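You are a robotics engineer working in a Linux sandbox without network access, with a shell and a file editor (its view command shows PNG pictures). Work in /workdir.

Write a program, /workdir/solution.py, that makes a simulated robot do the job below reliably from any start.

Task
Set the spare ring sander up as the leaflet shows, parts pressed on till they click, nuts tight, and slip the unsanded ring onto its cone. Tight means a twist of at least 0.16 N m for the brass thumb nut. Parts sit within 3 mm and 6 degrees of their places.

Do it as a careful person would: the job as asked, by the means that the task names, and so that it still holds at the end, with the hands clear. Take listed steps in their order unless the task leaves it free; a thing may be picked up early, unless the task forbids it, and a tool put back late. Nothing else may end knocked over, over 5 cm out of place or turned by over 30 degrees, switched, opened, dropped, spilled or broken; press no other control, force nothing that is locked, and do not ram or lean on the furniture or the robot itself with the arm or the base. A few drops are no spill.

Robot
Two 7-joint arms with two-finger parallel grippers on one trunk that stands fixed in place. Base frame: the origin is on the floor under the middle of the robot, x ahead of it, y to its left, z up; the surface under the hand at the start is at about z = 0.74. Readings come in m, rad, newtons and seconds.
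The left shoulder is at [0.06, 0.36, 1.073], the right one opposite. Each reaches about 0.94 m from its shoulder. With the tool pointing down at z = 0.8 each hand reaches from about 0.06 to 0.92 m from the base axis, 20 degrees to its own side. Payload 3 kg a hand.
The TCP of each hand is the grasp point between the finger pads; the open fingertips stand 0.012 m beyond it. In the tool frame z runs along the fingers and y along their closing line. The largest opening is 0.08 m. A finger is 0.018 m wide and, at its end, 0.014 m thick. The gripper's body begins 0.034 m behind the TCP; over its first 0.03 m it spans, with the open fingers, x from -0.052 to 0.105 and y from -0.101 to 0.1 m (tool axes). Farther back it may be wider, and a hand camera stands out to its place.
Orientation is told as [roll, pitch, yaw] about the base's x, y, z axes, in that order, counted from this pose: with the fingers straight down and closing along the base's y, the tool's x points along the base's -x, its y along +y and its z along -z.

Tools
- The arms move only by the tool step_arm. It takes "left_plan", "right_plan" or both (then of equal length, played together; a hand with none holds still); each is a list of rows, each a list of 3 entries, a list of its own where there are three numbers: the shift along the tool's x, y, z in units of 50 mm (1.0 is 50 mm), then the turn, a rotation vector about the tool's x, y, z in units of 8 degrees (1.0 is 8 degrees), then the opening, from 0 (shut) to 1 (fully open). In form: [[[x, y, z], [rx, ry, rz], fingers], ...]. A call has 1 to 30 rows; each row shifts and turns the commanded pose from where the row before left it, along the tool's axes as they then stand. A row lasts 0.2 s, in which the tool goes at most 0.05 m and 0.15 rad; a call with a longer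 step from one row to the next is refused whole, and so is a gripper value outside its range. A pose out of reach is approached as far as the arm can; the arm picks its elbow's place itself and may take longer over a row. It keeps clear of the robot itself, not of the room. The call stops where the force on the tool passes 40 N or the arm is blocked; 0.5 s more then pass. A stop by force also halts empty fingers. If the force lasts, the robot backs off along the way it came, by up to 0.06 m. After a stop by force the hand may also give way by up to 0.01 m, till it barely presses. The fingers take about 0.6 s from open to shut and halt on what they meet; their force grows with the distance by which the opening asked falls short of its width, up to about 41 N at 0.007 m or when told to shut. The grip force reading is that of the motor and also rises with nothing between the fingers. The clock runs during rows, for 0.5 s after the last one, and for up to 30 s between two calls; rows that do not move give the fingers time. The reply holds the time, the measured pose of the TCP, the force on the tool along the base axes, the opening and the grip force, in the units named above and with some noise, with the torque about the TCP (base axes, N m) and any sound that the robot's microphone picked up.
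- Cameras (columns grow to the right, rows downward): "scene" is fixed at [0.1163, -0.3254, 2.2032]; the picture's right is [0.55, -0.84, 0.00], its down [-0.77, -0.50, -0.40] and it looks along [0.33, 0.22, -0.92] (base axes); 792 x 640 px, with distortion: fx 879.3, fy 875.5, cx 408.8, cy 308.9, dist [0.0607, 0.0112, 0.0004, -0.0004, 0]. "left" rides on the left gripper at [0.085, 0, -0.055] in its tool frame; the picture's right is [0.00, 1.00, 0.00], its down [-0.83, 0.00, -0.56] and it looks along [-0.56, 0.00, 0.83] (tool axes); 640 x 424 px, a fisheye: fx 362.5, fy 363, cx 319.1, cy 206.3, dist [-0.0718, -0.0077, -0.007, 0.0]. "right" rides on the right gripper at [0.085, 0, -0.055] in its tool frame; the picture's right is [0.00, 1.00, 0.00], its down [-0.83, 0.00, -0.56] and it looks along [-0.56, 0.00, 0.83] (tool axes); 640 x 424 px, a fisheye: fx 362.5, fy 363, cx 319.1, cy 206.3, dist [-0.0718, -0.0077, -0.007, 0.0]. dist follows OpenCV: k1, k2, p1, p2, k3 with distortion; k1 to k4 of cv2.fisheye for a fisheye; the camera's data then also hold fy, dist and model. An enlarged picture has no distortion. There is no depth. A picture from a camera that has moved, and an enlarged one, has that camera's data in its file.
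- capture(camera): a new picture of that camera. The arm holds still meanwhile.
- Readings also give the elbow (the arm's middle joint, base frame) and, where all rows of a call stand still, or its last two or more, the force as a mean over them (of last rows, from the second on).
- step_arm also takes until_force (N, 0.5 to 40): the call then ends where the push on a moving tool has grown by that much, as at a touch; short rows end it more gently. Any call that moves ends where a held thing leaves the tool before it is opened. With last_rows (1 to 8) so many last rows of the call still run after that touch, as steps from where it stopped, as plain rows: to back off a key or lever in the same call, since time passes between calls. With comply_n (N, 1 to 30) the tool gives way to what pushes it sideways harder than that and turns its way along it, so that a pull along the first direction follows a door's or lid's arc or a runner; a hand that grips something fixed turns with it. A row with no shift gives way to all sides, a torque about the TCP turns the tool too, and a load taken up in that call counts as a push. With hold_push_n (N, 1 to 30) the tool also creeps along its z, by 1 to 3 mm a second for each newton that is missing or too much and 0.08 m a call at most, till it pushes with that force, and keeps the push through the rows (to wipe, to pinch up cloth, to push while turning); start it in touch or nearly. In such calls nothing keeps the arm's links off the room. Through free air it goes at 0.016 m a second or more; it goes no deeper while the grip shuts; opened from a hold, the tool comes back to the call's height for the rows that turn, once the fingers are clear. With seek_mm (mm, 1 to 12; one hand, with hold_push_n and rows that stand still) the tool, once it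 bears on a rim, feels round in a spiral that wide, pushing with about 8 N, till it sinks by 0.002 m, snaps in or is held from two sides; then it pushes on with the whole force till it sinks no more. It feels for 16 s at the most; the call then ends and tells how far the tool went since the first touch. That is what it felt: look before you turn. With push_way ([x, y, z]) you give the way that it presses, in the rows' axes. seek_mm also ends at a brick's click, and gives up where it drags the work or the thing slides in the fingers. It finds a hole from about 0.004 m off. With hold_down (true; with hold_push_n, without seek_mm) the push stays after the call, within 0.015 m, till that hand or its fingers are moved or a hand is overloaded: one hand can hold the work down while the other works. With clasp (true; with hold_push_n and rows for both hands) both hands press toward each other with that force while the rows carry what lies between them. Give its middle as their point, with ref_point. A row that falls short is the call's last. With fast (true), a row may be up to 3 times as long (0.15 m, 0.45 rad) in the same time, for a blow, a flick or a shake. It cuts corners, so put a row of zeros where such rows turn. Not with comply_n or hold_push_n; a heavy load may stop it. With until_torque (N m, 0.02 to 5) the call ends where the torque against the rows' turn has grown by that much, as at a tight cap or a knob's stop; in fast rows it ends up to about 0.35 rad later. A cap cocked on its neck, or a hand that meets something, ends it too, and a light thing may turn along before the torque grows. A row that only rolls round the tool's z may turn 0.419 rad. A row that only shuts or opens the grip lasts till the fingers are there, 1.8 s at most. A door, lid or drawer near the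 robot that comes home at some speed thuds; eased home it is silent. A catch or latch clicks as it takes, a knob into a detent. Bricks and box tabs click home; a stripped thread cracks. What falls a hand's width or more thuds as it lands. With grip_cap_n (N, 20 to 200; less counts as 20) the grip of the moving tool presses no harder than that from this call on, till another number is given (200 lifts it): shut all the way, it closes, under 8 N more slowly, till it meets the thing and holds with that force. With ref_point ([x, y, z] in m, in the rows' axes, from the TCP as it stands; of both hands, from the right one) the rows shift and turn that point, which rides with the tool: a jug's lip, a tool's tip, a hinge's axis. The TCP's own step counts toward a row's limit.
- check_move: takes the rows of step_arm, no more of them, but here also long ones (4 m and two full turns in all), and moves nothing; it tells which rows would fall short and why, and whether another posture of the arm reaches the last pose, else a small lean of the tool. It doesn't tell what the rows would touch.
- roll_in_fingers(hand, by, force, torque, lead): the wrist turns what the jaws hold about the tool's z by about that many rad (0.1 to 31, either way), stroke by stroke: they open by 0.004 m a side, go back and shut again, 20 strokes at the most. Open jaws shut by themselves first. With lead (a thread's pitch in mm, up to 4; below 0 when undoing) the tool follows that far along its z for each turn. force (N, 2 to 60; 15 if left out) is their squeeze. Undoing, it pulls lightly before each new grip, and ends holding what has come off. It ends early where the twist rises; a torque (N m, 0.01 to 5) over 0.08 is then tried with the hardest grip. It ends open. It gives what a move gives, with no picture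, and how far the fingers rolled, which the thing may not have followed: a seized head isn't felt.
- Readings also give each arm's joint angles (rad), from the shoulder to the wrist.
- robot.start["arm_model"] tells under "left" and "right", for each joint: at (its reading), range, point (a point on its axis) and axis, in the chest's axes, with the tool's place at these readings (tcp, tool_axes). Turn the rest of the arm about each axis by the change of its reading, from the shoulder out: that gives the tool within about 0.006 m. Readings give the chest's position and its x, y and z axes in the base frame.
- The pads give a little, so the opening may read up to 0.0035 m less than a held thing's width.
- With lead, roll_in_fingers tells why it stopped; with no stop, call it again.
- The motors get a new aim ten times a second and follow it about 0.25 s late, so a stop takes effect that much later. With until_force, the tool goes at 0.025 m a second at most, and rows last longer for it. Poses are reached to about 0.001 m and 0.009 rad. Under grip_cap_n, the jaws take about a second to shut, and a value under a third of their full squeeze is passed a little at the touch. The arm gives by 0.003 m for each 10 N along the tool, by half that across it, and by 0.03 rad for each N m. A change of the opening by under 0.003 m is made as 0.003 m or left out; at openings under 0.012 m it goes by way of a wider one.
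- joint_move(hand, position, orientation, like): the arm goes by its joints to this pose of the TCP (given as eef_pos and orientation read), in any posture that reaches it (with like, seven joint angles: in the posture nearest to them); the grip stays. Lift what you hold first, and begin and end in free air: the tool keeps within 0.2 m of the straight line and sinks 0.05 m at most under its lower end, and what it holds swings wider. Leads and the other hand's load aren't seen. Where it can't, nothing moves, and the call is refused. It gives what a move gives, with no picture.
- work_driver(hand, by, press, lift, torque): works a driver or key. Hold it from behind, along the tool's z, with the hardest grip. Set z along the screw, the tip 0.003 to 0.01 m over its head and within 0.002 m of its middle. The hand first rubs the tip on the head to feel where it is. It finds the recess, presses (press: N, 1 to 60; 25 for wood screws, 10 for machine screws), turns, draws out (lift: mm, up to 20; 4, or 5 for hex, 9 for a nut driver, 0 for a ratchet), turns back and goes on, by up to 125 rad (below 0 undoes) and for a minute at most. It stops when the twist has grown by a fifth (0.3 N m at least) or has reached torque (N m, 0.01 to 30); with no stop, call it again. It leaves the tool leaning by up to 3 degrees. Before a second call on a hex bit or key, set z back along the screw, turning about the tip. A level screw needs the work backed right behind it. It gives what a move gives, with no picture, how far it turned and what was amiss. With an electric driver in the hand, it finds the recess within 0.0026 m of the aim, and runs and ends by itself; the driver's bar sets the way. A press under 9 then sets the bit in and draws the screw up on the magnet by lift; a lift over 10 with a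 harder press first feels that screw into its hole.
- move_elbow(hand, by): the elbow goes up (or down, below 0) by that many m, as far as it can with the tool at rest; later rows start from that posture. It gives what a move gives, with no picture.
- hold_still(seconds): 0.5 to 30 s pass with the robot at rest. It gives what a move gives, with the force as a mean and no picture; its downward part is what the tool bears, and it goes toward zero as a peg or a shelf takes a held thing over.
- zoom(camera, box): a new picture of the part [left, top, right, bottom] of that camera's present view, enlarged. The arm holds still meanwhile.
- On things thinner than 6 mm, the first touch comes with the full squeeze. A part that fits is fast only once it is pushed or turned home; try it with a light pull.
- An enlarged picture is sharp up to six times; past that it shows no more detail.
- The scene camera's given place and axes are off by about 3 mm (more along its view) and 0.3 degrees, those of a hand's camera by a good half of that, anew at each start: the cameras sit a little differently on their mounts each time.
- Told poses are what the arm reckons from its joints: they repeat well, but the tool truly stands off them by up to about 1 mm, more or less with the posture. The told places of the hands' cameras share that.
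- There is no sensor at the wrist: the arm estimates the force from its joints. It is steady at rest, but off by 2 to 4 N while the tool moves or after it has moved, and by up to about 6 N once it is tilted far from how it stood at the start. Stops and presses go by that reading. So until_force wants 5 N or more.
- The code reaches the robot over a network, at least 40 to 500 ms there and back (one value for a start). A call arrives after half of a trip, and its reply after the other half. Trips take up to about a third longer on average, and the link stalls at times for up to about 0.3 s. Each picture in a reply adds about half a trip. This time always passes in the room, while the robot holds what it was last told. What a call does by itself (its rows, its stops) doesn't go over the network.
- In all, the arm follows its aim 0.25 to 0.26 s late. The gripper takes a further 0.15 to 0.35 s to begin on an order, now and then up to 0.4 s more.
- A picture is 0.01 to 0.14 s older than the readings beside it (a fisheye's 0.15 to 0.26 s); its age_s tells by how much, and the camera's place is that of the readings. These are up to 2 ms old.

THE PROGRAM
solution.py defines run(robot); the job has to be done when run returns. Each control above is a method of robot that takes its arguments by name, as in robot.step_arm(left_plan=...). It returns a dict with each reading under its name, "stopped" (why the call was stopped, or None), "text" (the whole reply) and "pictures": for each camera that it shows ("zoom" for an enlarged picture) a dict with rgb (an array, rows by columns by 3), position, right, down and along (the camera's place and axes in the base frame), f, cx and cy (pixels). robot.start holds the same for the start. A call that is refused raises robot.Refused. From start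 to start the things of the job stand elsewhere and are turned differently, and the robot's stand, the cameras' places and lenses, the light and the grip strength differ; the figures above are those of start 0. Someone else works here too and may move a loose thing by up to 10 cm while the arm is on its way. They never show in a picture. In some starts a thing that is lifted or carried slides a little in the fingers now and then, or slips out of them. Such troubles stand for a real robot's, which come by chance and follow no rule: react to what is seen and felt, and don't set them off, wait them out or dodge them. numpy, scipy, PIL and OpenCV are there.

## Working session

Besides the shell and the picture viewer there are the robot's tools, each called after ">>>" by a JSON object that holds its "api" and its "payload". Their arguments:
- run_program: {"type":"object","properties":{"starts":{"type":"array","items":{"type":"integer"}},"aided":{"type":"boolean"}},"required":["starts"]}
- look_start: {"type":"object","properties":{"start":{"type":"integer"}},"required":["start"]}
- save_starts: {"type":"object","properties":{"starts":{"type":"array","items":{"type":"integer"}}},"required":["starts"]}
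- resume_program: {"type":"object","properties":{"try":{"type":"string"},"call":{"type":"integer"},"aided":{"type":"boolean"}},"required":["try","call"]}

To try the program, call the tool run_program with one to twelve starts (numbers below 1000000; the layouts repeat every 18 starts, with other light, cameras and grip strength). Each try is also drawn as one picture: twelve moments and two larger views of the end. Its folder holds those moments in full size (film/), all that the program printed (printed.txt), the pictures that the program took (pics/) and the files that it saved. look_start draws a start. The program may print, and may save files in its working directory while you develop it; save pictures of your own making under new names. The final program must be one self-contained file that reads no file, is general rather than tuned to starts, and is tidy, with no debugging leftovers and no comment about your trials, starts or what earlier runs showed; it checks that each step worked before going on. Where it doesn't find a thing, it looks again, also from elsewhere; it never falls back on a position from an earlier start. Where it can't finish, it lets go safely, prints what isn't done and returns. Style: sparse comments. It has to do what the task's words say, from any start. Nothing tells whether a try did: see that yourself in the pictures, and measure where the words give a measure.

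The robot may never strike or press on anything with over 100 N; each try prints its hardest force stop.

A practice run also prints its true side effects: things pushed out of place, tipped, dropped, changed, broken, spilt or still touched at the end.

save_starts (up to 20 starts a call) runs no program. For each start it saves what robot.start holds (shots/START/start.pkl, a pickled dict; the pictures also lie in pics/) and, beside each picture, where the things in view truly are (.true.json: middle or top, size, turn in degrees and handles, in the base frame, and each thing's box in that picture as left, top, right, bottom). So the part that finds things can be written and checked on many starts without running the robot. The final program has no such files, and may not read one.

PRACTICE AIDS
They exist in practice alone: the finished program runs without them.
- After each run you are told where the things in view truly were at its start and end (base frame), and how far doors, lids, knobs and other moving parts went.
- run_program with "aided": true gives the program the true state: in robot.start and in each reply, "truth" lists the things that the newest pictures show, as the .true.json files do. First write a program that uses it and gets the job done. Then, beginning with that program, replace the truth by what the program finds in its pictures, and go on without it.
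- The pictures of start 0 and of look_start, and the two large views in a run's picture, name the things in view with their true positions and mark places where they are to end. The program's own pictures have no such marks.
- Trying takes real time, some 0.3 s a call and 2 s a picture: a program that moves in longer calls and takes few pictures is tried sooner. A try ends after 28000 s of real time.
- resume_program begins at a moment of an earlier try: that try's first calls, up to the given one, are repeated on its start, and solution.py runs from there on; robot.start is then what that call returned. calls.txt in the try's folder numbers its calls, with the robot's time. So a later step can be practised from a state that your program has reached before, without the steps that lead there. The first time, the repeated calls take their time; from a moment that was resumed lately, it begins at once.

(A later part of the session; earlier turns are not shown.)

```bash
cd /workdir; python3 - <<'E'
import json,pickle
from PIL import Image
import numpy as np
for g in range(3):
    ims=[Image.open(f'shots/{i}/pics/000_scene.png') for i in range(g*6,g*6+6)]
    W=Image.new('RGB',(800*3,650*2))
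    for k,im in enumerate(ims):
        W.paste(im.convert('RGB'),((k%3)*800,(k//3)*650))
    W.save(f'pics/m_scene{g}.png')
for i in range(18):
    s=pickle.load(open(f'shots/{i}/start.pkl','rb'))
    print(i,s['left_eef_pos'],s['right_eef_pos'],s['chest position'],s['left_orientation'],s['right_orientation'],s['pictures']['scene']['position'],s['pictures']['scene']['rgb'].shape,s['pictures']['left']['rgb'].shape,s['pictures']['left']['f'], s['pictures']['left']['model'])
for i in range(18):
    d=json.load(open(f'shots/{i}/pics/000_scene.true.json'))
    print('---',i)
    for t in sorted(d['things'],key=lambda t:t['name']):
        print('  ',t['name'],t['centre'],t['size'],t['yaw'],t['tilt'])
E
```

```text
0 [0.6279, 0.2525, 1.0814] [0.561, -0.2392, 1.1237] [0.0001, 0.0, 1.0731] [0.0, 0.0, 0.002] [0.0, 0.0, 0.0] [ 0.1163 -0.3254  2.2032] (640, 792, 3) (424, 640, 3) 362.5 fisheye
1 [0.5576, -0.0202, 1.1461] [0.4631, -0.5117, 1.1449] [0.0, 0.0001, 1.073] [0.0, 0.0, 0.0] [0.002, 0.0, 0.0] [ 0.4317 -1.1096  1.4978] (640, 792, 3) (424, 640, 3) 362.5 fisheye
2 [0.6159, 0.2719, 1.083] [0.5322, -0.1161, 1.134] [-0.0, 0.0002, 1.0728] [0.002, 0.004, 0.0] [0.0, 0.0, 0.002] [ 0.1783 -0.1889  2.2916] (640, 792, 3) (424, 640, 3) 362.5 fisheye
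3 [0.5434, 0.1486, 1.0901] [0.5383, -0.3137, 1.147] [0.0, 0.0001, 1.0731] [0.0, 0.0, 0.0] [0.0, 0.0, 0.0] [-0.0269 -1.0509  1.6097] (640, 792, 3) (424, 640, 3) 362.5 fisheye
4 [0.553, 0.1909, 1.1304] [0.6402, -0.2554, 1.0914] [0.0001, 0.0001, 1.073] [0.0, 0.0, 0.002] [0.002, -0.002, 0.002] [ 0.1118 -0.7587  1.512 ] (640, 792, 3) (424, 640, 3) 362.5 fisheye
5 [0.6207, 0.1888, 1.1313] [0.4736, -0.2457, 1.1194] [-0.0, -0.0001, 1.073] [0.0, 0.0, 0.0] [0.0, 0.0, 0.002] [-0.1163 -0.6762  1.4765] (640, 792, 3) (424, 640, 3) 362.5 fisheye
6 [0.4768, 0.2494, 1.0911] [0.4889, -0.1997, 1.1563] [0.0, 0.0, 1.0729] [0.0, 0.0, 0.002] [0.0, 0.0, 0.0] [ 0.2649 -1.0308  1.7729] (640, 792, 3) (424, 640, 3) 362.5 fisheye
7 [0.4909, 0.2088, 1.153] [0.5409, -0.2309, 1.084] [0.0, -0.0003, 1.0729] [0.0, 0.0, 0.0] [0.0, 0.002, -0.002] [-0.0297  0.6566  1.4792] (640, 792, 3) (424, 640, 3) 362.5 fisheye
8 [0.4811, 0.3032, 1.1167] [0.5486, -0.1703, 1.0945] [-0.0, -0.0001, 1.0729] [0.0, 0.0, 0.002] [0.0, 0.0, 0.0] [ 0.2179 -0.7599  1.5076] (640, 792, 3) (424, 640, 3) 362.5 fisheye
9 [0.6269, 0.296, 1.0904] [0.6461, -0.263, 1.1292] [0.0001, 0.0002, 1.0731] [0.0, 0.0, 0.0] [0.0, 0.0, 0.0] [ 0.2529 -0.9433  1.2556] (640, 792, 3) (424, 640, 3) 362.5 fisheye
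10 [0.6167, 0.1835, 1.1552] [0.5165, -0.2637, 1.1355] [-0.0, -0.0001, 1.073] [0.0, 0.0, 0.0] [0.0, 0.0, 0.0] [ 0.1512 -0.9068  1.213 ] (640, 792, 3) (424, 640, 3) 362.5 fisheye
11 [0.4992, 0.2728, 1.1067] [0.5631, -0.1454, 1.1204] [0.0001, 0.0001, 1.073] [0.0, 0.0, 0.0] [0.0, 0.0, 0.0] [0.3417 0.7173 2.056 ] (640, 792, 3) (424, 640, 3) 362.5 fisheye
12 [0.4999, 0.1887, 1.1807] [0.4715, -0.2115, 1.1757] [0.0, -0.0002, 1.073] [0.0, 0.0, 0.0] [0.0, -0.002, -0.002] [ 0.1736 -0.8744  1.4776] (640, 792, 3) (424, 640, 3) 362.5 fisheye
13 [0.6699, 0.1933, 1.1597] [0.5895, -0.2382, 1.1295] [0.0001, 0.0, 1.0731] [0.0, 0.0, 0.002] [0.0, 0.0, 0.0] [ 0.053  -0.826   1.4799] (640, 792, 3) (424, 640, 3) 362.5 fisheye
14 [0.5896, 0.2333, 1.0786] [0.6171, -0.3271, 1.1169] [-0.0, 0.0001, 1.0729] [0.0, 0.0, 0.0] [0.0, 0.002, 0.0] [0.2745 0.803  1.1571] (640, 792, 3) (424, 640, 3) 362.5 fisheye
15 [0.5664, 0.2946, 1.1854] [0.5027, -0.1798, 1.1733] [-0.0003, -0.0001, 1.073] [0.0, 0.0, 0.0] [0.0, 0.0, 0.0] [ 0.0949 -0.6782  1.6654] (640, 792, 3) (424, 640, 3) 362.5 fisheye
16 [0.5263, 0.2072, 1.1077] [0.583, -0.2688, 1.1827] [0.0, -0.0, 1.0732] [0.003, -0.002, 0.0] [0.0, 0.003, 0.002] [ 0.1368 -0.9273  1.1215] (640, 792, 3) (424, 640, 3) 362.5 fisheye
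17 [0.4873, 0.1912, 1.174] [0.4954, -0.2336, 1.0947] [-0.0001, 0.0, 1.0729] [0.0, 0.0, 0.002] [0.0, 0.0, 0.002] [ 0.3384 -0.8976  1.6118] (640, 792, 3) (424, 640, 3) 362.5 fisheye
--- 0
   black capacitor [0.82, 0.389, 0.753] [0.04, 0.026, 0.032] -22.0 90
   black locking collar [0.562, 0.105, 0.761] [0.026, 0.026, 0.014] 0.0 90
   blue dust pan [0.694, -0.442, 0.758] [0.14, 0.11, 0.036] -9.0 0
   brass clamp ring [0.562, -0.275, 0.762] [0.028, 0.028, 0.009] -180.0 90
   brass thumb nut [0.723, 0.422, 0.748] [0.023, 0.023, 0.016] 116.0 0
   brass thumb nut [0.367, 0.169, 0.748] [0.023, 0.023, 0.016] 14.0 0
   capacitor cover [0.794, 0.223, 0.761] [0.108, 0.047, 0.042] 61.0 0
   emery drum [0.562, 0.355, 0.774] [0.053, 0.053, 0.02] -90.0 90
   hard felt wheel [0.562, 0.23, 0.772] [0.047, 0.047, 0.014] -90.0 90
   sandpaper cone [0.562, -0.18, 0.761] [0.027, 0.027, 0.11] 90.0 90
   steel flange [0.562, 0.17, 0.765] [0.033, 0.033, 0.01] -90.0 90
   steel flange [0.562, 0.295, 0.765] [0.033, 0.033, 0.01] -90.0 90
   steel taper [0.562, -0.027, 0.76] [0.023, 0.023, 0.135] -118.0 90
   unsanded ring [0.562, -0.33, 0.759] [0.022, 0.022, 0.012] 90.0 90
--- 1
   black capacitor [0.867, 0.204, 0.753] [0.04, 0.026, 0.032] 113.0 90
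   black locking collar [0.562, -0.195, 0.761] [0.026, 0.026, 0.014] 0.0 90
   blue dust pan [0.734, -0.635, 0.758] [0.14, 0.11, 0.036] 124.0 0
   brass clamp ring [0.562, -0.575, 0.762] [0.028, 0.028, 0.009] -180.0 90
   brass thumb nut [0.847, 0.033, 0.748] [0.023, 0.023, 0.016] 73.0 0
   brass thumb nut [0.414, -0.279, 0.748] [0.023, 0.023, 0.016] 17.0 0
   capacitor cover [0.83, -0.084, 0.761] [0.108, 0.047, 0.042] 24.0 0
   emery drum [0.562, 0.055, 0.774] [0.053, 0.053, 0.02] -90.0 90
   hard felt wheel [0.562, -0.07, 0.772] [0.047, 0.047, 0.014] -90.0 90
   sandpaper cone [0.562, -0.48, 0.761] [0.027, 0.027, 0.11] 90.0 90
   steel flange [0.562, -0.13, 0.765] [0.033, 0.033, 0.01] -90.0 90
   steel flange [0.562, -0.005, 0.765] [0.033, 0.033, 0.01] -90.0 90
   steel taper [0.562, -0.327, 0.76] [0.023, 0.023, 0.135] -118.0 90
   unsanded ring [0.562, -0.63, 0.759] [0.022, 0.022, 0.012] 90.0 90
--- 2
   black locking collar [0.612, 0.155, 0.761] [0.026, 0.026, 0.014] 0.0 90
   blue dust pan [0.77, -0.367, 0.758] [0.14, 0.11, 0.036] 77.0 0
   brass clamp ring [0.612, -0.225, 0.762] [0.028, 0.028, 0.009] -180.0 90
   brass thumb nut [0.722, 0.213, 0.748] [0.023, 0.023, 0.016] -177.0 0
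   brass thumb nut [0.648, 0.494, 0.748] [0.023, 0.023, 0.016] 1.0 0
   capacitor cover [0.457, 0.301, 0.761] [0.108, 0.047, 0.042] 73.0 0
   emery drum [0.612, 0.405, 0.774] [0.053, 0.053, 0.02] -90.0 90
   hard felt wheel [0.612, 0.28, 0.772] [0.047, 0.047, 0.014] -90.0 90
   sandpaper cone [0.612, -0.13, 0.761] [0.027, 0.027, 0.11] 90.0 90
   steel flange [0.612, 0.22, 0.765] [0.033, 0.033, 0.01] -90.0 90
   steel flange [0.612, 0.345, 0.765] [0.033, 0.033, 0.01] -90.0 90
   steel taper [0.612, 0.023, 0.76] [0.023, 0.023, 0.135] -118.0 90
   unsanded ring [0.612, -0.28, 0.759] [0.022, 0.022, 0.012] 90.0 90
--- 3
   black capacitor [0.695, 0.138, 0.753] [0.04, 0.026, 0.032] -176.0 90
   black locking collar [0.612, 0.005, 0.761] [0.026, 0.026, 0.014] 0.0 90
   blue dust pan [0.746, -0.48, 0.758] [0.14, 0.11, 0.036] -98.0 0
   brass clamp ring [0.612, -0.375, 0.762] [0.028, 0.028, 0.009] -180.0 90
   brass thumb nut [0.917, 0.166, 0.748] [0.023, 0.023, 0.016] 8.0 0
   brass thumb nut [0.485, 0.186, 0.748] [0.023, 0.023, 0.016] 68.0 0
   capacitor cover [0.638, 0.371, 0.761] [0.108, 0.047, 0.042] 38.0 0
   emery drum [0.612, 0.255, 0.774] [0.053, 0.053, 0.02] -90.0 90
   hard felt wheel [0.612, 0.13, 0.772] [0.047, 0.047, 0.014] -90.0 90
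   sandpaper cone [0.612, -0.28, 0.761] [0.027, 0.027, 0.11] 90.0 90
   steel flange [0.612, 0.07, 0.765] [0.033, 0.033, 0.01] -90.0 90
   steel flange [0.612, 0.195, 0.765] [0.033, 0.033, 0.01] -90.0 90
   steel taper [0.612, -0.127, 0.76] [0.023, 0.023, 0.135] -118.0 90
   unsanded ring [0.612, -0.43, 0.759] [0.022, 0.022, 0.012] 90.0 90
--- 4
   black capacitor [0.6, 0.387, 0.753] [0.04, 0.026, 0.032] 138.0 90
   black locking collar [0.612, 0.005, 0.761] [0.026, 0.026, 0.014] 0.0 90
   blue dust pan [0.757, -0.39, 0.758] [0.14, 0.11, 0.036] -5.0 0
   brass clamp ring [0.612, -0.375, 0.762] [0.028, 0.028, 0.009] -180.0 90
   brass thumb nut [0.907, 0.151, 0.748] [0.023, 0.023, 0.016] 106.0 0
   brass thumb nut [0.767, 0.174, 0.748] [0.023, 0.023, 0.016] 157.0 0
   capacitor cover [0.811, 0.309, 0.761] [0.108, 0.047, 0.042] -33.0 0
   emery drum [0.612, 0.255, 0.774] [0.053, 0.053, 0.02] -90.0 90
   hard felt wheel [0.612, 0.13, 0.772] [0.047, 0.047, 0.014] -90.0 90
   leaflet [0.971, -0.413, 0.873] [0.42, 0.193, 0.265] -90.0 0
   sandpaper cone [0.612, -0.28, 0.761] [0.027, 0.027, 0.11] 90.0 90
   steel flange [0.612, 0.07, 0.765] [0.033, 0.033, 0.01] -90.0 90
   steel flange [0.612, 0.195, 0.765] [0.033, 0.033, 0.01] -90.0 90
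   steel taper [0.612, -0.127, 0.76] [0.023, 0.023, 0.135] -118.0 90
   unsanded ring [0.612, -0.43, 0.759] [0.022, 0.022, 0.012] 90.0 90
--- 5
   black capacitor [0.773, 0.436, 0.753] [0.04, 0.026, 0.032] -154.0 90
   black locking collar [0.562, 0.055, 0.761] [0.026, 0.026, 0.014] 0.0 90
   blue dust pan [0.626, -0.516, 0.758] [0.14, 0.11, 0.036] -54.0 0
   brass clamp ring [0.562, -0.325, 0.762] [0.028, 0.028, 0.009] -180.0 90
   brass thumb nut [0.634, 0.275, 0.748] [0.023, 0.023, 0.016] 13.0 0
   brass thumb nut [0.693, 0.329, 0.748] [0.023, 0.023, 0.016] 163.0 0
   capacitor cover [0.79, 0.275, 0.761] [0.108, 0.047, 0.042] 60.0 0
   emery drum [0.562, 0.305, 0.774] [0.053, 0.053, 0.02] -90.0 90
   hard felt wheel [0.562, 0.18, 0.772] [0.047, 0.047, 0.014] -90.0 90
   sandpaper cone [0.562, -0.23, 0.761] [0.027, 0.027, 0.11] 90.0 90
   steel flange [0.562, 0.12, 0.765] [0.033, 0.033, 0.01] -90.0 90
   steel flange [0.562, 0.245, 0.765] [0.033, 0.033, 0.01] -90.0 90
   steel taper [0.562, -0.077, 0.76] [0.023, 0.023, 0.135] -118.0 90
   unsanded ring [0.562, -0.38, 0.759] [0.022, 0.022, 0.012] 90.0 90
--- 6
   black capacitor [0.682, 0.21, 0.753] [0.04, 0.026, 0.032] -3.0 90
   black locking collar [0.612, 0.105, 0.761] [0.026, 0.026, 0.014] 0.0 90
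   blue dust pan [0.764, -0.341, 0.758] [0.14, 0.11, 0.036] -103.0 0
   brass clamp ring [0.612, -0.275, 0.762] [0.028, 0.028, 0.009] -180.0 90
   brass thumb nut [0.498, 0.316, 0.748] [0.023, 0.023, 0.016] -90.0 0
   brass thumb nut [0.628, 0.446, 0.748] [0.023, 0.023, 0.016] 107.0 0
   capacitor cover [0.787, 0.269, 0.761] [0.108, 0.047, 0.042] -16.0 0
   emery drum [0.612, 0.355, 0.774] [0.053, 0.053, 0.02] -90.0 90
   hard felt wheel [0.612, 0.23, 0.772] [0.047, 0.047, 0.014] -90.0 90
   sandpaper cone [0.612, -0.18, 0.761] [0.027, 0.027, 0.11] 90.0 90
   steel flange [0.612, 0.17, 0.765] [0.033, 0.033, 0.01] -90.0 90
   steel flange [0.612, 0.295, 0.765] [0.033, 0.033, 0.01] -90.0 90
   steel taper [0.612, -0.027, 0.76] [0.023, 0.023, 0.135] -118.0 90
   unsanded ring [0.612, -0.33, 0.759] [0.022, 0.022, 0.012] 90.0 90
--- 7
   black capacitor [0.823, 0.303, 0.753] [0.04, 0.026, 0.032] -154.0 90
   black locking collar [0.562, 0.105, 0.761] [0.026, 0.026, 0.014] 0.0 90
   blue dust pan [0.651, -0.475, 0.758] [0.14, 0.11, 0.036] -164.0 0
   brass clamp ring [0.562, -0.275, 0.762] [0.028, 0.028, 0.009] -180.0 90
   brass thumb nut [0.738, 0.311, 0.748] [0.023, 0.023, 0.016] -46.0 0
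   brass thumb nut [0.673, 0.182, 0.748] [0.023, 0.023, 0.016] -178.0 0
   capacitor cover [0.735, 0.466, 0.761] [0.108, 0.047, 0.042] -140.0 0
   emery drum [0.562, 0.355, 0.774] [0.053, 0.053, 0.02] -90.0 90
   hard felt wheel [0.562, 0.23, 0.772] [0.047, 0.047, 0.014] -90.0 90
   sandpaper cone [0.562, -0.18, 0.761] [0.027, 0.027, 0.11] 90.0 90
   steel flange [0.562, 0.17, 0.765] [0.033, 0.033, 0.01] -90.0 90
   steel flange [0.562, 0.295, 0.765] [0.033, 0.033, 0.01] -90.0 90
   steel taper [0.562, -0.027, 0.76] [0.023, 0.023, 0.135] -118.0 90
   unsanded ring [0.562, -0.33, 0.759] [0.022, 0.022, 0.012] 90.0 90
--- 8
   black capacitor [0.866, 0.172, 0.753] [0.04, 0.026, 0.032] 148.0 90
   black locking collar [0.612, 0.105, 0.761] [0.026, 0.026, 0.014] 0.0 90
   blue dust pan [0.744, -0.419, 0.758] [0.14, 0.11, 0.036] 24.0 0
   brass clamp ring [0.612, -0.275, 0.762] [0.028, 0.028, 0.009] -180.0 90
   brass thumb nut [0.827, 0.389, 0.748] [0.023, 0.023, 0.016] 10.0 0
   brass thumb nut [0.501, 0.282, 0.748] [0.023, 0.023, 0.016] 45.0 0
   capacitor cover [0.812, 0.277, 0.761] [0.108, 0.047, 0.042] 141.0 0
   emery drum [0.612, 0.355, 0.774] [0.053, 0.053, 0.02] -90.0 90
   hard felt wheel [0.612, 0.23, 0.772] [0.047, 0.047, 0.014] -90.0 90
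   sandpaper cone [0.612, -0.18, 0.761] [0.027, 0.027, 0.11] 90.0 90
   steel flange [0.612, 0.17, 0.765] [0.033, 0.033, 0.01] -90.0 90
   steel flange [0.612, 0.295, 0.765] [0.033, 0.033, 0.01] -90.0 90
   steel taper [0.612, -0.027, 0.76] [0.023, 0.023, 0.135] -118.0 90
   unsanded ring [0.612, -0.33, 0.759] [0.022, 0.022, 0.012] 90.0 90
--- 9
   black capacitor [0.632, 0.499, 0.753] [0.04, 0.026, 0.032] -162.0 90
   black locking collar [0.562, 0.105, 0.761] [0.026, 0.026, 0.014] 0.0 90
   blue dust pan [0.654, -0.452, 0.758] [0.14, 0.11, 0.036] -165.0 0
   brass clamp ring [0.562, -0.275, 0.762] [0.028, 0.028, 0.009] -180.0 90
   brass thumb nut [0.389, 0.194, 0.748] [0.023, 0.023, 0.016] -108.0 0
   brass thumb nut [0.819, 0.128, 0.748] [0.023, 0.023, 0.016] -143.0 0
   capacitor cover [0.797, 0.465, 0.761] [0.108, 0.047, 0.042] -71.0 0
   emery drum [0.562, 0.355, 0.774] [0.053, 0.053, 0.02] -90.0 90
   hard felt wheel [0.562, 0.23, 0.772] [0.047, 0.047, 0.014] -90.0 90
   leaflet [0.9, -0.324, 0.873] [0.42, 0.193, 0.265] -91.0 0
   sandpaper cone [0.562, -0.18, 0.761] [0.027, 0.027, 0.11] 90.0 90
   steel flange [0.562, 0.17, 0.765] [0.033, 0.033, 0.01] -90.0 90
   steel flange [0.562, 0.295, 0.765] [0.033, 0.033, 0.01] -90.0 90
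   steel taper [0.562, -0.027, 0.76] [0.023, 0.023, 0.135] -118.0 90
   unsanded ring [0.562, -0.33, 0.759] [0.022, 0.022, 0.012] 90.0 90
--- 10
   black capacitor [0.873, 0.072, 0.753] [0.04, 0.026, 0.032] 166.0 90
   black locking collar [0.612, 0.055, 0.761] [0.026, 0.026, 0.014] 0.0 90
   blue dust pan [0.598, -0.497, 0.758] [0.14, 0.11, 0.036] 173.0 0
   brass clamp ring [0.612, -0.325, 0.762] [0.028, 0.028, 0.009] -180.0 90
   brass thumb nut [0.815, 0.169, 0.748] [0.023, 0.023, 0.016] -164.0 0
   brass thumb nut [0.736, -0.096, 0.748] [0.023, 0.023, 0.016] 0.0 0
   capacitor cover [0.795, 0.392, 0.761] [0.108, 0.047, 0.042] -139.0 0
   emery drum [0.612, 0.305, 0.774] [0.053, 0.053, 0.02] -90.0 90
   hard felt wheel [0.612, 0.18, 0.772] [0.047, 0.047, 0.014] -90.0 90
   sandpaper cone [0.612, -0.23, 0.761] [0.027, 0.027, 0.11] 90.0 90
   steel flange [0.612, 0.12, 0.765] [0.033, 0.033, 0.01] -90.0 90
   steel flange [0.612, 0.245, 0.765] [0.033, 0.033, 0.01] -90.0 90
   steel taper [0.612, -0.077, 0.76] [0.023, 0.023, 0.135] -118.0 90
   unsanded ring [0.612, -0.38, 0.759] [0.022, 0.022, 0.012] 90.0 90
--- 11
   black capacitor [0.812, 0.232, 0.753] [0.04, 0.026, 0.032] -109.0 90
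   black locking collar [0.612, 0.155, 0.761] [0.026, 0.026, 0.014] 0.0 90
   blue dust pan [0.661, -0.421, 0.758] [0.14, 0.11, 0.036] 71.0 0
   brass clamp ring [0.612, -0.225, 0.762] [0.028, 0.028, 0.009] -180.0 90
   brass thumb nut [0.461, 0.263, 0.748] [0.023, 0.023, 0.016] -90.0 0
   brass thumb nut [0.731, 0.321, 0.748] [0.023, 0.023, 0.016] 125.0 0
   capacitor cover [0.849, 0.43, 0.761] [0.108, 0.047, 0.042] 175.0 0
   emery drum [0.612, 0.405, 0.774] [0.053, 0.053, 0.02] -90.0 90
   hard felt wheel [0.612, 0.28, 0.772] [0.047, 0.047, 0.014] -90.0 90
   sandpaper cone [0.612, -0.13, 0.761] [0.027, 0.027, 0.11] 90.0 90
   steel flange [0.612, 0.22, 0.765] [0.033, 0.033, 0.01] -90.0 90
   steel flange [0.612, 0.345, 0.765] [0.033, 0.033, 0.01] -90.0 90
   steel taper [0.612, 0.023, 0.76] [0.023, 0.023, 0.135] -118.0 90
   unsanded ring [0.612, -0.28, 0.759] [0.022, 0.022, 0.012] 90.0 90
--- 12
   black capacitor [0.7, 0.349, 0.753] [0.04, 0.026, 0.032] -14.0 90
   black locking collar [0.612, 0.055, 0.761] [0.026, 0.026, 0.014] 0.0 90
   blue dust pan [0.75, -0.517, 0.758] [0.14, 0.11, 0.036] 129.0 0
   brass clamp ring [0.612, -0.325, 0.762] [0.028, 0.028, 0.009] -180.0 90
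   brass thumb nut [0.805, 0.193, 0.748] [0.023, 0.023, 0.016] 32.0 0
   brass thumb nut [0.525, 0.346, 0.748] [0.023, 0.023, 0.016] -123.0 0
   capacitor cover [0.73, 0.256, 0.761] [0.108, 0.047, 0.042] -89.0 0
   emery drum [0.612, 0.305, 0.774] [0.053, 0.053, 0.02] -90.0 90
   hard felt wheel [0.612, 0.18, 0.772] [0.047, 0.047, 0.014] -90.0 90
   sandpaper cone [0.612, -0.23, 0.761] [0.027, 0.027, 0.11] 90.0 90
   steel flange [0.612, 0.12, 0.765] [0.033, 0.033, 0.01] -90.0 90
   steel flange [0.612, 0.245, 0.765] [0.033, 0.033, 0.01] -90.0 90
   steel taper [0.612, -0.077, 0.76] [0.023, 0.023, 0.135] -118.0 90
   unsanded ring [0.612, -0.38, 0.759] [0.022, 0.022, 0.012] 90.0 90
--- 13
   black capacitor [0.822, 0.244, 0.753] [0.04, 0.026, 0.032] 38.0 90
   black locking collar [0.562, 0.005, 0.761] [0.026, 0.026, 0.014] 0.0 90
   blue dust pan [0.727, -0.54, 0.758] [0.14, 0.11, 0.036] -100.0 0
   brass clamp ring [0.562, -0.375, 0.762] [0.028, 0.028, 0.009] -180.0 90
   brass thumb nut [0.841, 0.328, 0.748] [0.023, 0.023, 0.016] 74.0 0
   brass thumb nut [0.707, 0.076, 0.748] [0.023, 0.023, 0.016] -70.0 0
   capacitor cover [0.848, 0.163, 0.761] [0.108, 0.047, 0.042] 14.0 0
   emery drum [0.562, 0.255, 0.774] [0.053, 0.053, 0.02] -90.0 90
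   hard felt wheel [0.562, 0.13, 0.772] [0.047, 0.047, 0.014] -90.0 90
   sandpaper cone [0.562, -0.28, 0.761] [0.027, 0.027, 0.11] 90.0 90
   steel flange [0.562, 0.07, 0.765] [0.033, 0.033, 0.01] -90.0 90
   steel flange [0.562, 0.195, 0.765] [0.033, 0.033, 0.01] -90.0 90
   steel taper [0.562, -0.127, 0.76] [0.023, 0.023, 0.135] -118.0 90
   unsanded ring [0.562, -0.43, 0.759] [0.022, 0.022, 0.012] 90.0 90
--- 14
   black capacitor [0.751, 0.342, 0.753] [0.04, 0.026, 0.032] -118.0 90
   black locking collar [0.562, 0.055, 0.761] [0.026, 0.026, 0.014] 0.0 90
   blue dust pan [0.659, -0.504, 0.758] [0.14, 0.11, 0.036] 65.0 0
   brass clamp ring [0.562, -0.325, 0.762] [0.028, 0.028, 0.009] -180.0 90
   brass thumb nut [0.781, 0.214, 0.748] [0.023, 0.023, 0.016] -68.0 0
   brass thumb nut [0.381, 0.192, 0.748] [0.023, 0.023, 0.016] 71.0 0
   capacitor cover [0.905, 0.148, 0.761] [0.108, 0.047, 0.042] 108.0 0
   emery drum [0.562, 0.305, 0.774] [0.053, 0.053, 0.02] -90.0 90
   hard felt wheel [0.562, 0.18, 0.772] [0.047, 0.047, 0.014] -90.0 90
   leaflet [0.918, -0.376, 0.873] [0.42, 0.193, 0.265] -97.0 0
   sandpaper cone [0.562, -0.23, 0.761] [0.027, 0.027, 0.11] 90.0 90
   steel flange [0.562, 0.12, 0.765] [0.033, 0.033, 0.01] -90.0 90
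   steel flange [0.562, 0.245, 0.765] [0.033, 0.033, 0.01] -90.0 90
   steel taper [0.562, -0.077, 0.76] [0.023, 0.023, 0.135] -118.0 90
   unsanded ring [0.562, -0.38, 0.759] [0.022, 0.022, 0.012] 90.0 90
--- 15
   black capacitor [0.508, 0.436, 0.753] [0.04, 0.026, 0.032] -15.0 90
   black locking collar [0.562, 0.055, 0.761] [0.026, 0.026, 0.014] 0.0 90
   blue dust pan [0.734, -0.508, 0.758] [0.14, 0.11, 0.036] -80.0 0
   brass clamp ring [0.562, -0.325, 0.762] [0.028, 0.028, 0.009] -180.0 90
   brass thumb nut [0.787, 0.201, 0.748] [0.023, 0.023, 0.016] -81.0 0
   brass thumb nut [0.843, 0.118, 0.748] [0.023, 0.023, 0.016] 133.0 0
   capacitor cover [0.754, 0.335, 0.761] [0.108, 0.047, 0.042] -68.0 0
   emery drum [0.562, 0.305, 0.774] [0.053, 0.053, 0.02] -90.0 90
   hard felt wheel [0.562, 0.18, 0.772] [0.047, 0.047, 0.014] -90.0 90
   sandpaper cone [0.562, -0.23, 0.761] [0.027, 0.027, 0.11] 90.0 90
   steel flange [0.562, 0.12, 0.765] [0.033, 0.033, 0.01] -90.0 90
   steel flange [0.562, 0.245, 0.765] [0.033, 0.033, 0.01] -90.0 90
   steel taper [0.562, -0.077, 0.76] [0.023, 0.023, 0.135] -118.0 90
   unsanded ring [0.562, -0.38, 0.759] [0.022, 0.022, 0.012] 90.0 90
--- 16
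   black capacitor [0.499, 0.364, 0.753] [0.04, 0.026, 0.032] 119.0 90
   black locking collar [0.562, 0.005, 0.761] [0.026, 0.026, 0.014] 0.0 90
   blue dust pan [0.711, -0.455, 0.758] [0.14, 0.11, 0.036] 137.0 0
   brass clamp ring [0.562, -0.375, 0.762] [0.028, 0.028, 0.009] -180.0 90
   brass thumb nut [0.635, 0.055, 0.748] [0.023, 0.023, 0.016] 124.0 0
   brass thumb nut [0.613, 0.406, 0.748] [0.023, 0.023, 0.016] 163.0 0
   capacitor cover [0.867, 0.352, 0.761] [0.108, 0.047, 0.042] 45.0 0
   emery drum [0.562, 0.255, 0.774] [0.053, 0.053, 0.02] -90.0 90
   hard felt wheel [0.562, 0.13, 0.772] [0.047, 0.047, 0.014] -90.0 90
   sandpaper cone [0.562, -0.28, 0.761] [0.027, 0.027, 0.11] 90.0 90
   steel flange [0.562, 0.07, 0.765] [0.033, 0.033, 0.01] -90.0 90
   steel flange [0.562, 0.195, 0.765] [0.033, 0.033, 0.01] -90.0 90
   steel taper [0.562, -0.127, 0.76] [0.023, 0.023, 0.135] -118.0 90
   unsanded ring [0.562, -0.43, 0.759] [0.022, 0.022, 0.012] 90.0 90
--- 17
   black capacitor [0.432, 0.169, 0.753] [0.04, 0.026, 0.032] -113.0 90
   black locking collar [0.562, 0.005, 0.761] [0.026, 0.026, 0.014] 0.0 90
   blue dust pan [0.696, -0.405, 0.758] [0.14, 0.11, 0.036] -92.0 0
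   brass clamp ring [0.562, -0.375, 0.762] [0.028, 0.028, 0.009] -180.0 90
   brass thumb nut [0.487, 0.107, 0.748] [0.023, 0.023, 0.016] 178.0 0
   capacitor cover [0.717, 0.289, 0.761] [0.108, 0.047, 0.042] -156.0 0
   emery drum [0.562, 0.255, 0.774] [0.053, 0.053, 0.02] -90.0 90
   hard felt wheel [0.562, 0.13, 0.772] [0.047, 0.047, 0.014] -90.0 90
   sandpaper cone [0.562, -0.28, 0.761] [0.027, 0.027, 0.11] 90.0 90
   steel flange [0.562, 0.07, 0.765] [0.033, 0.033, 0.01] -90.0 90
   steel flange [0.562, 0.195, 0.765] [0.033, 0.033, 0.01] -90.0 90
   steel taper [0.562, -0.127, 0.76] [0.023, 0.023, 0.135] -118.0 90
   unsanded ring [0.562, -0.43, 0.759] [0.022, 0.022, 0.012] 90.0 90
```

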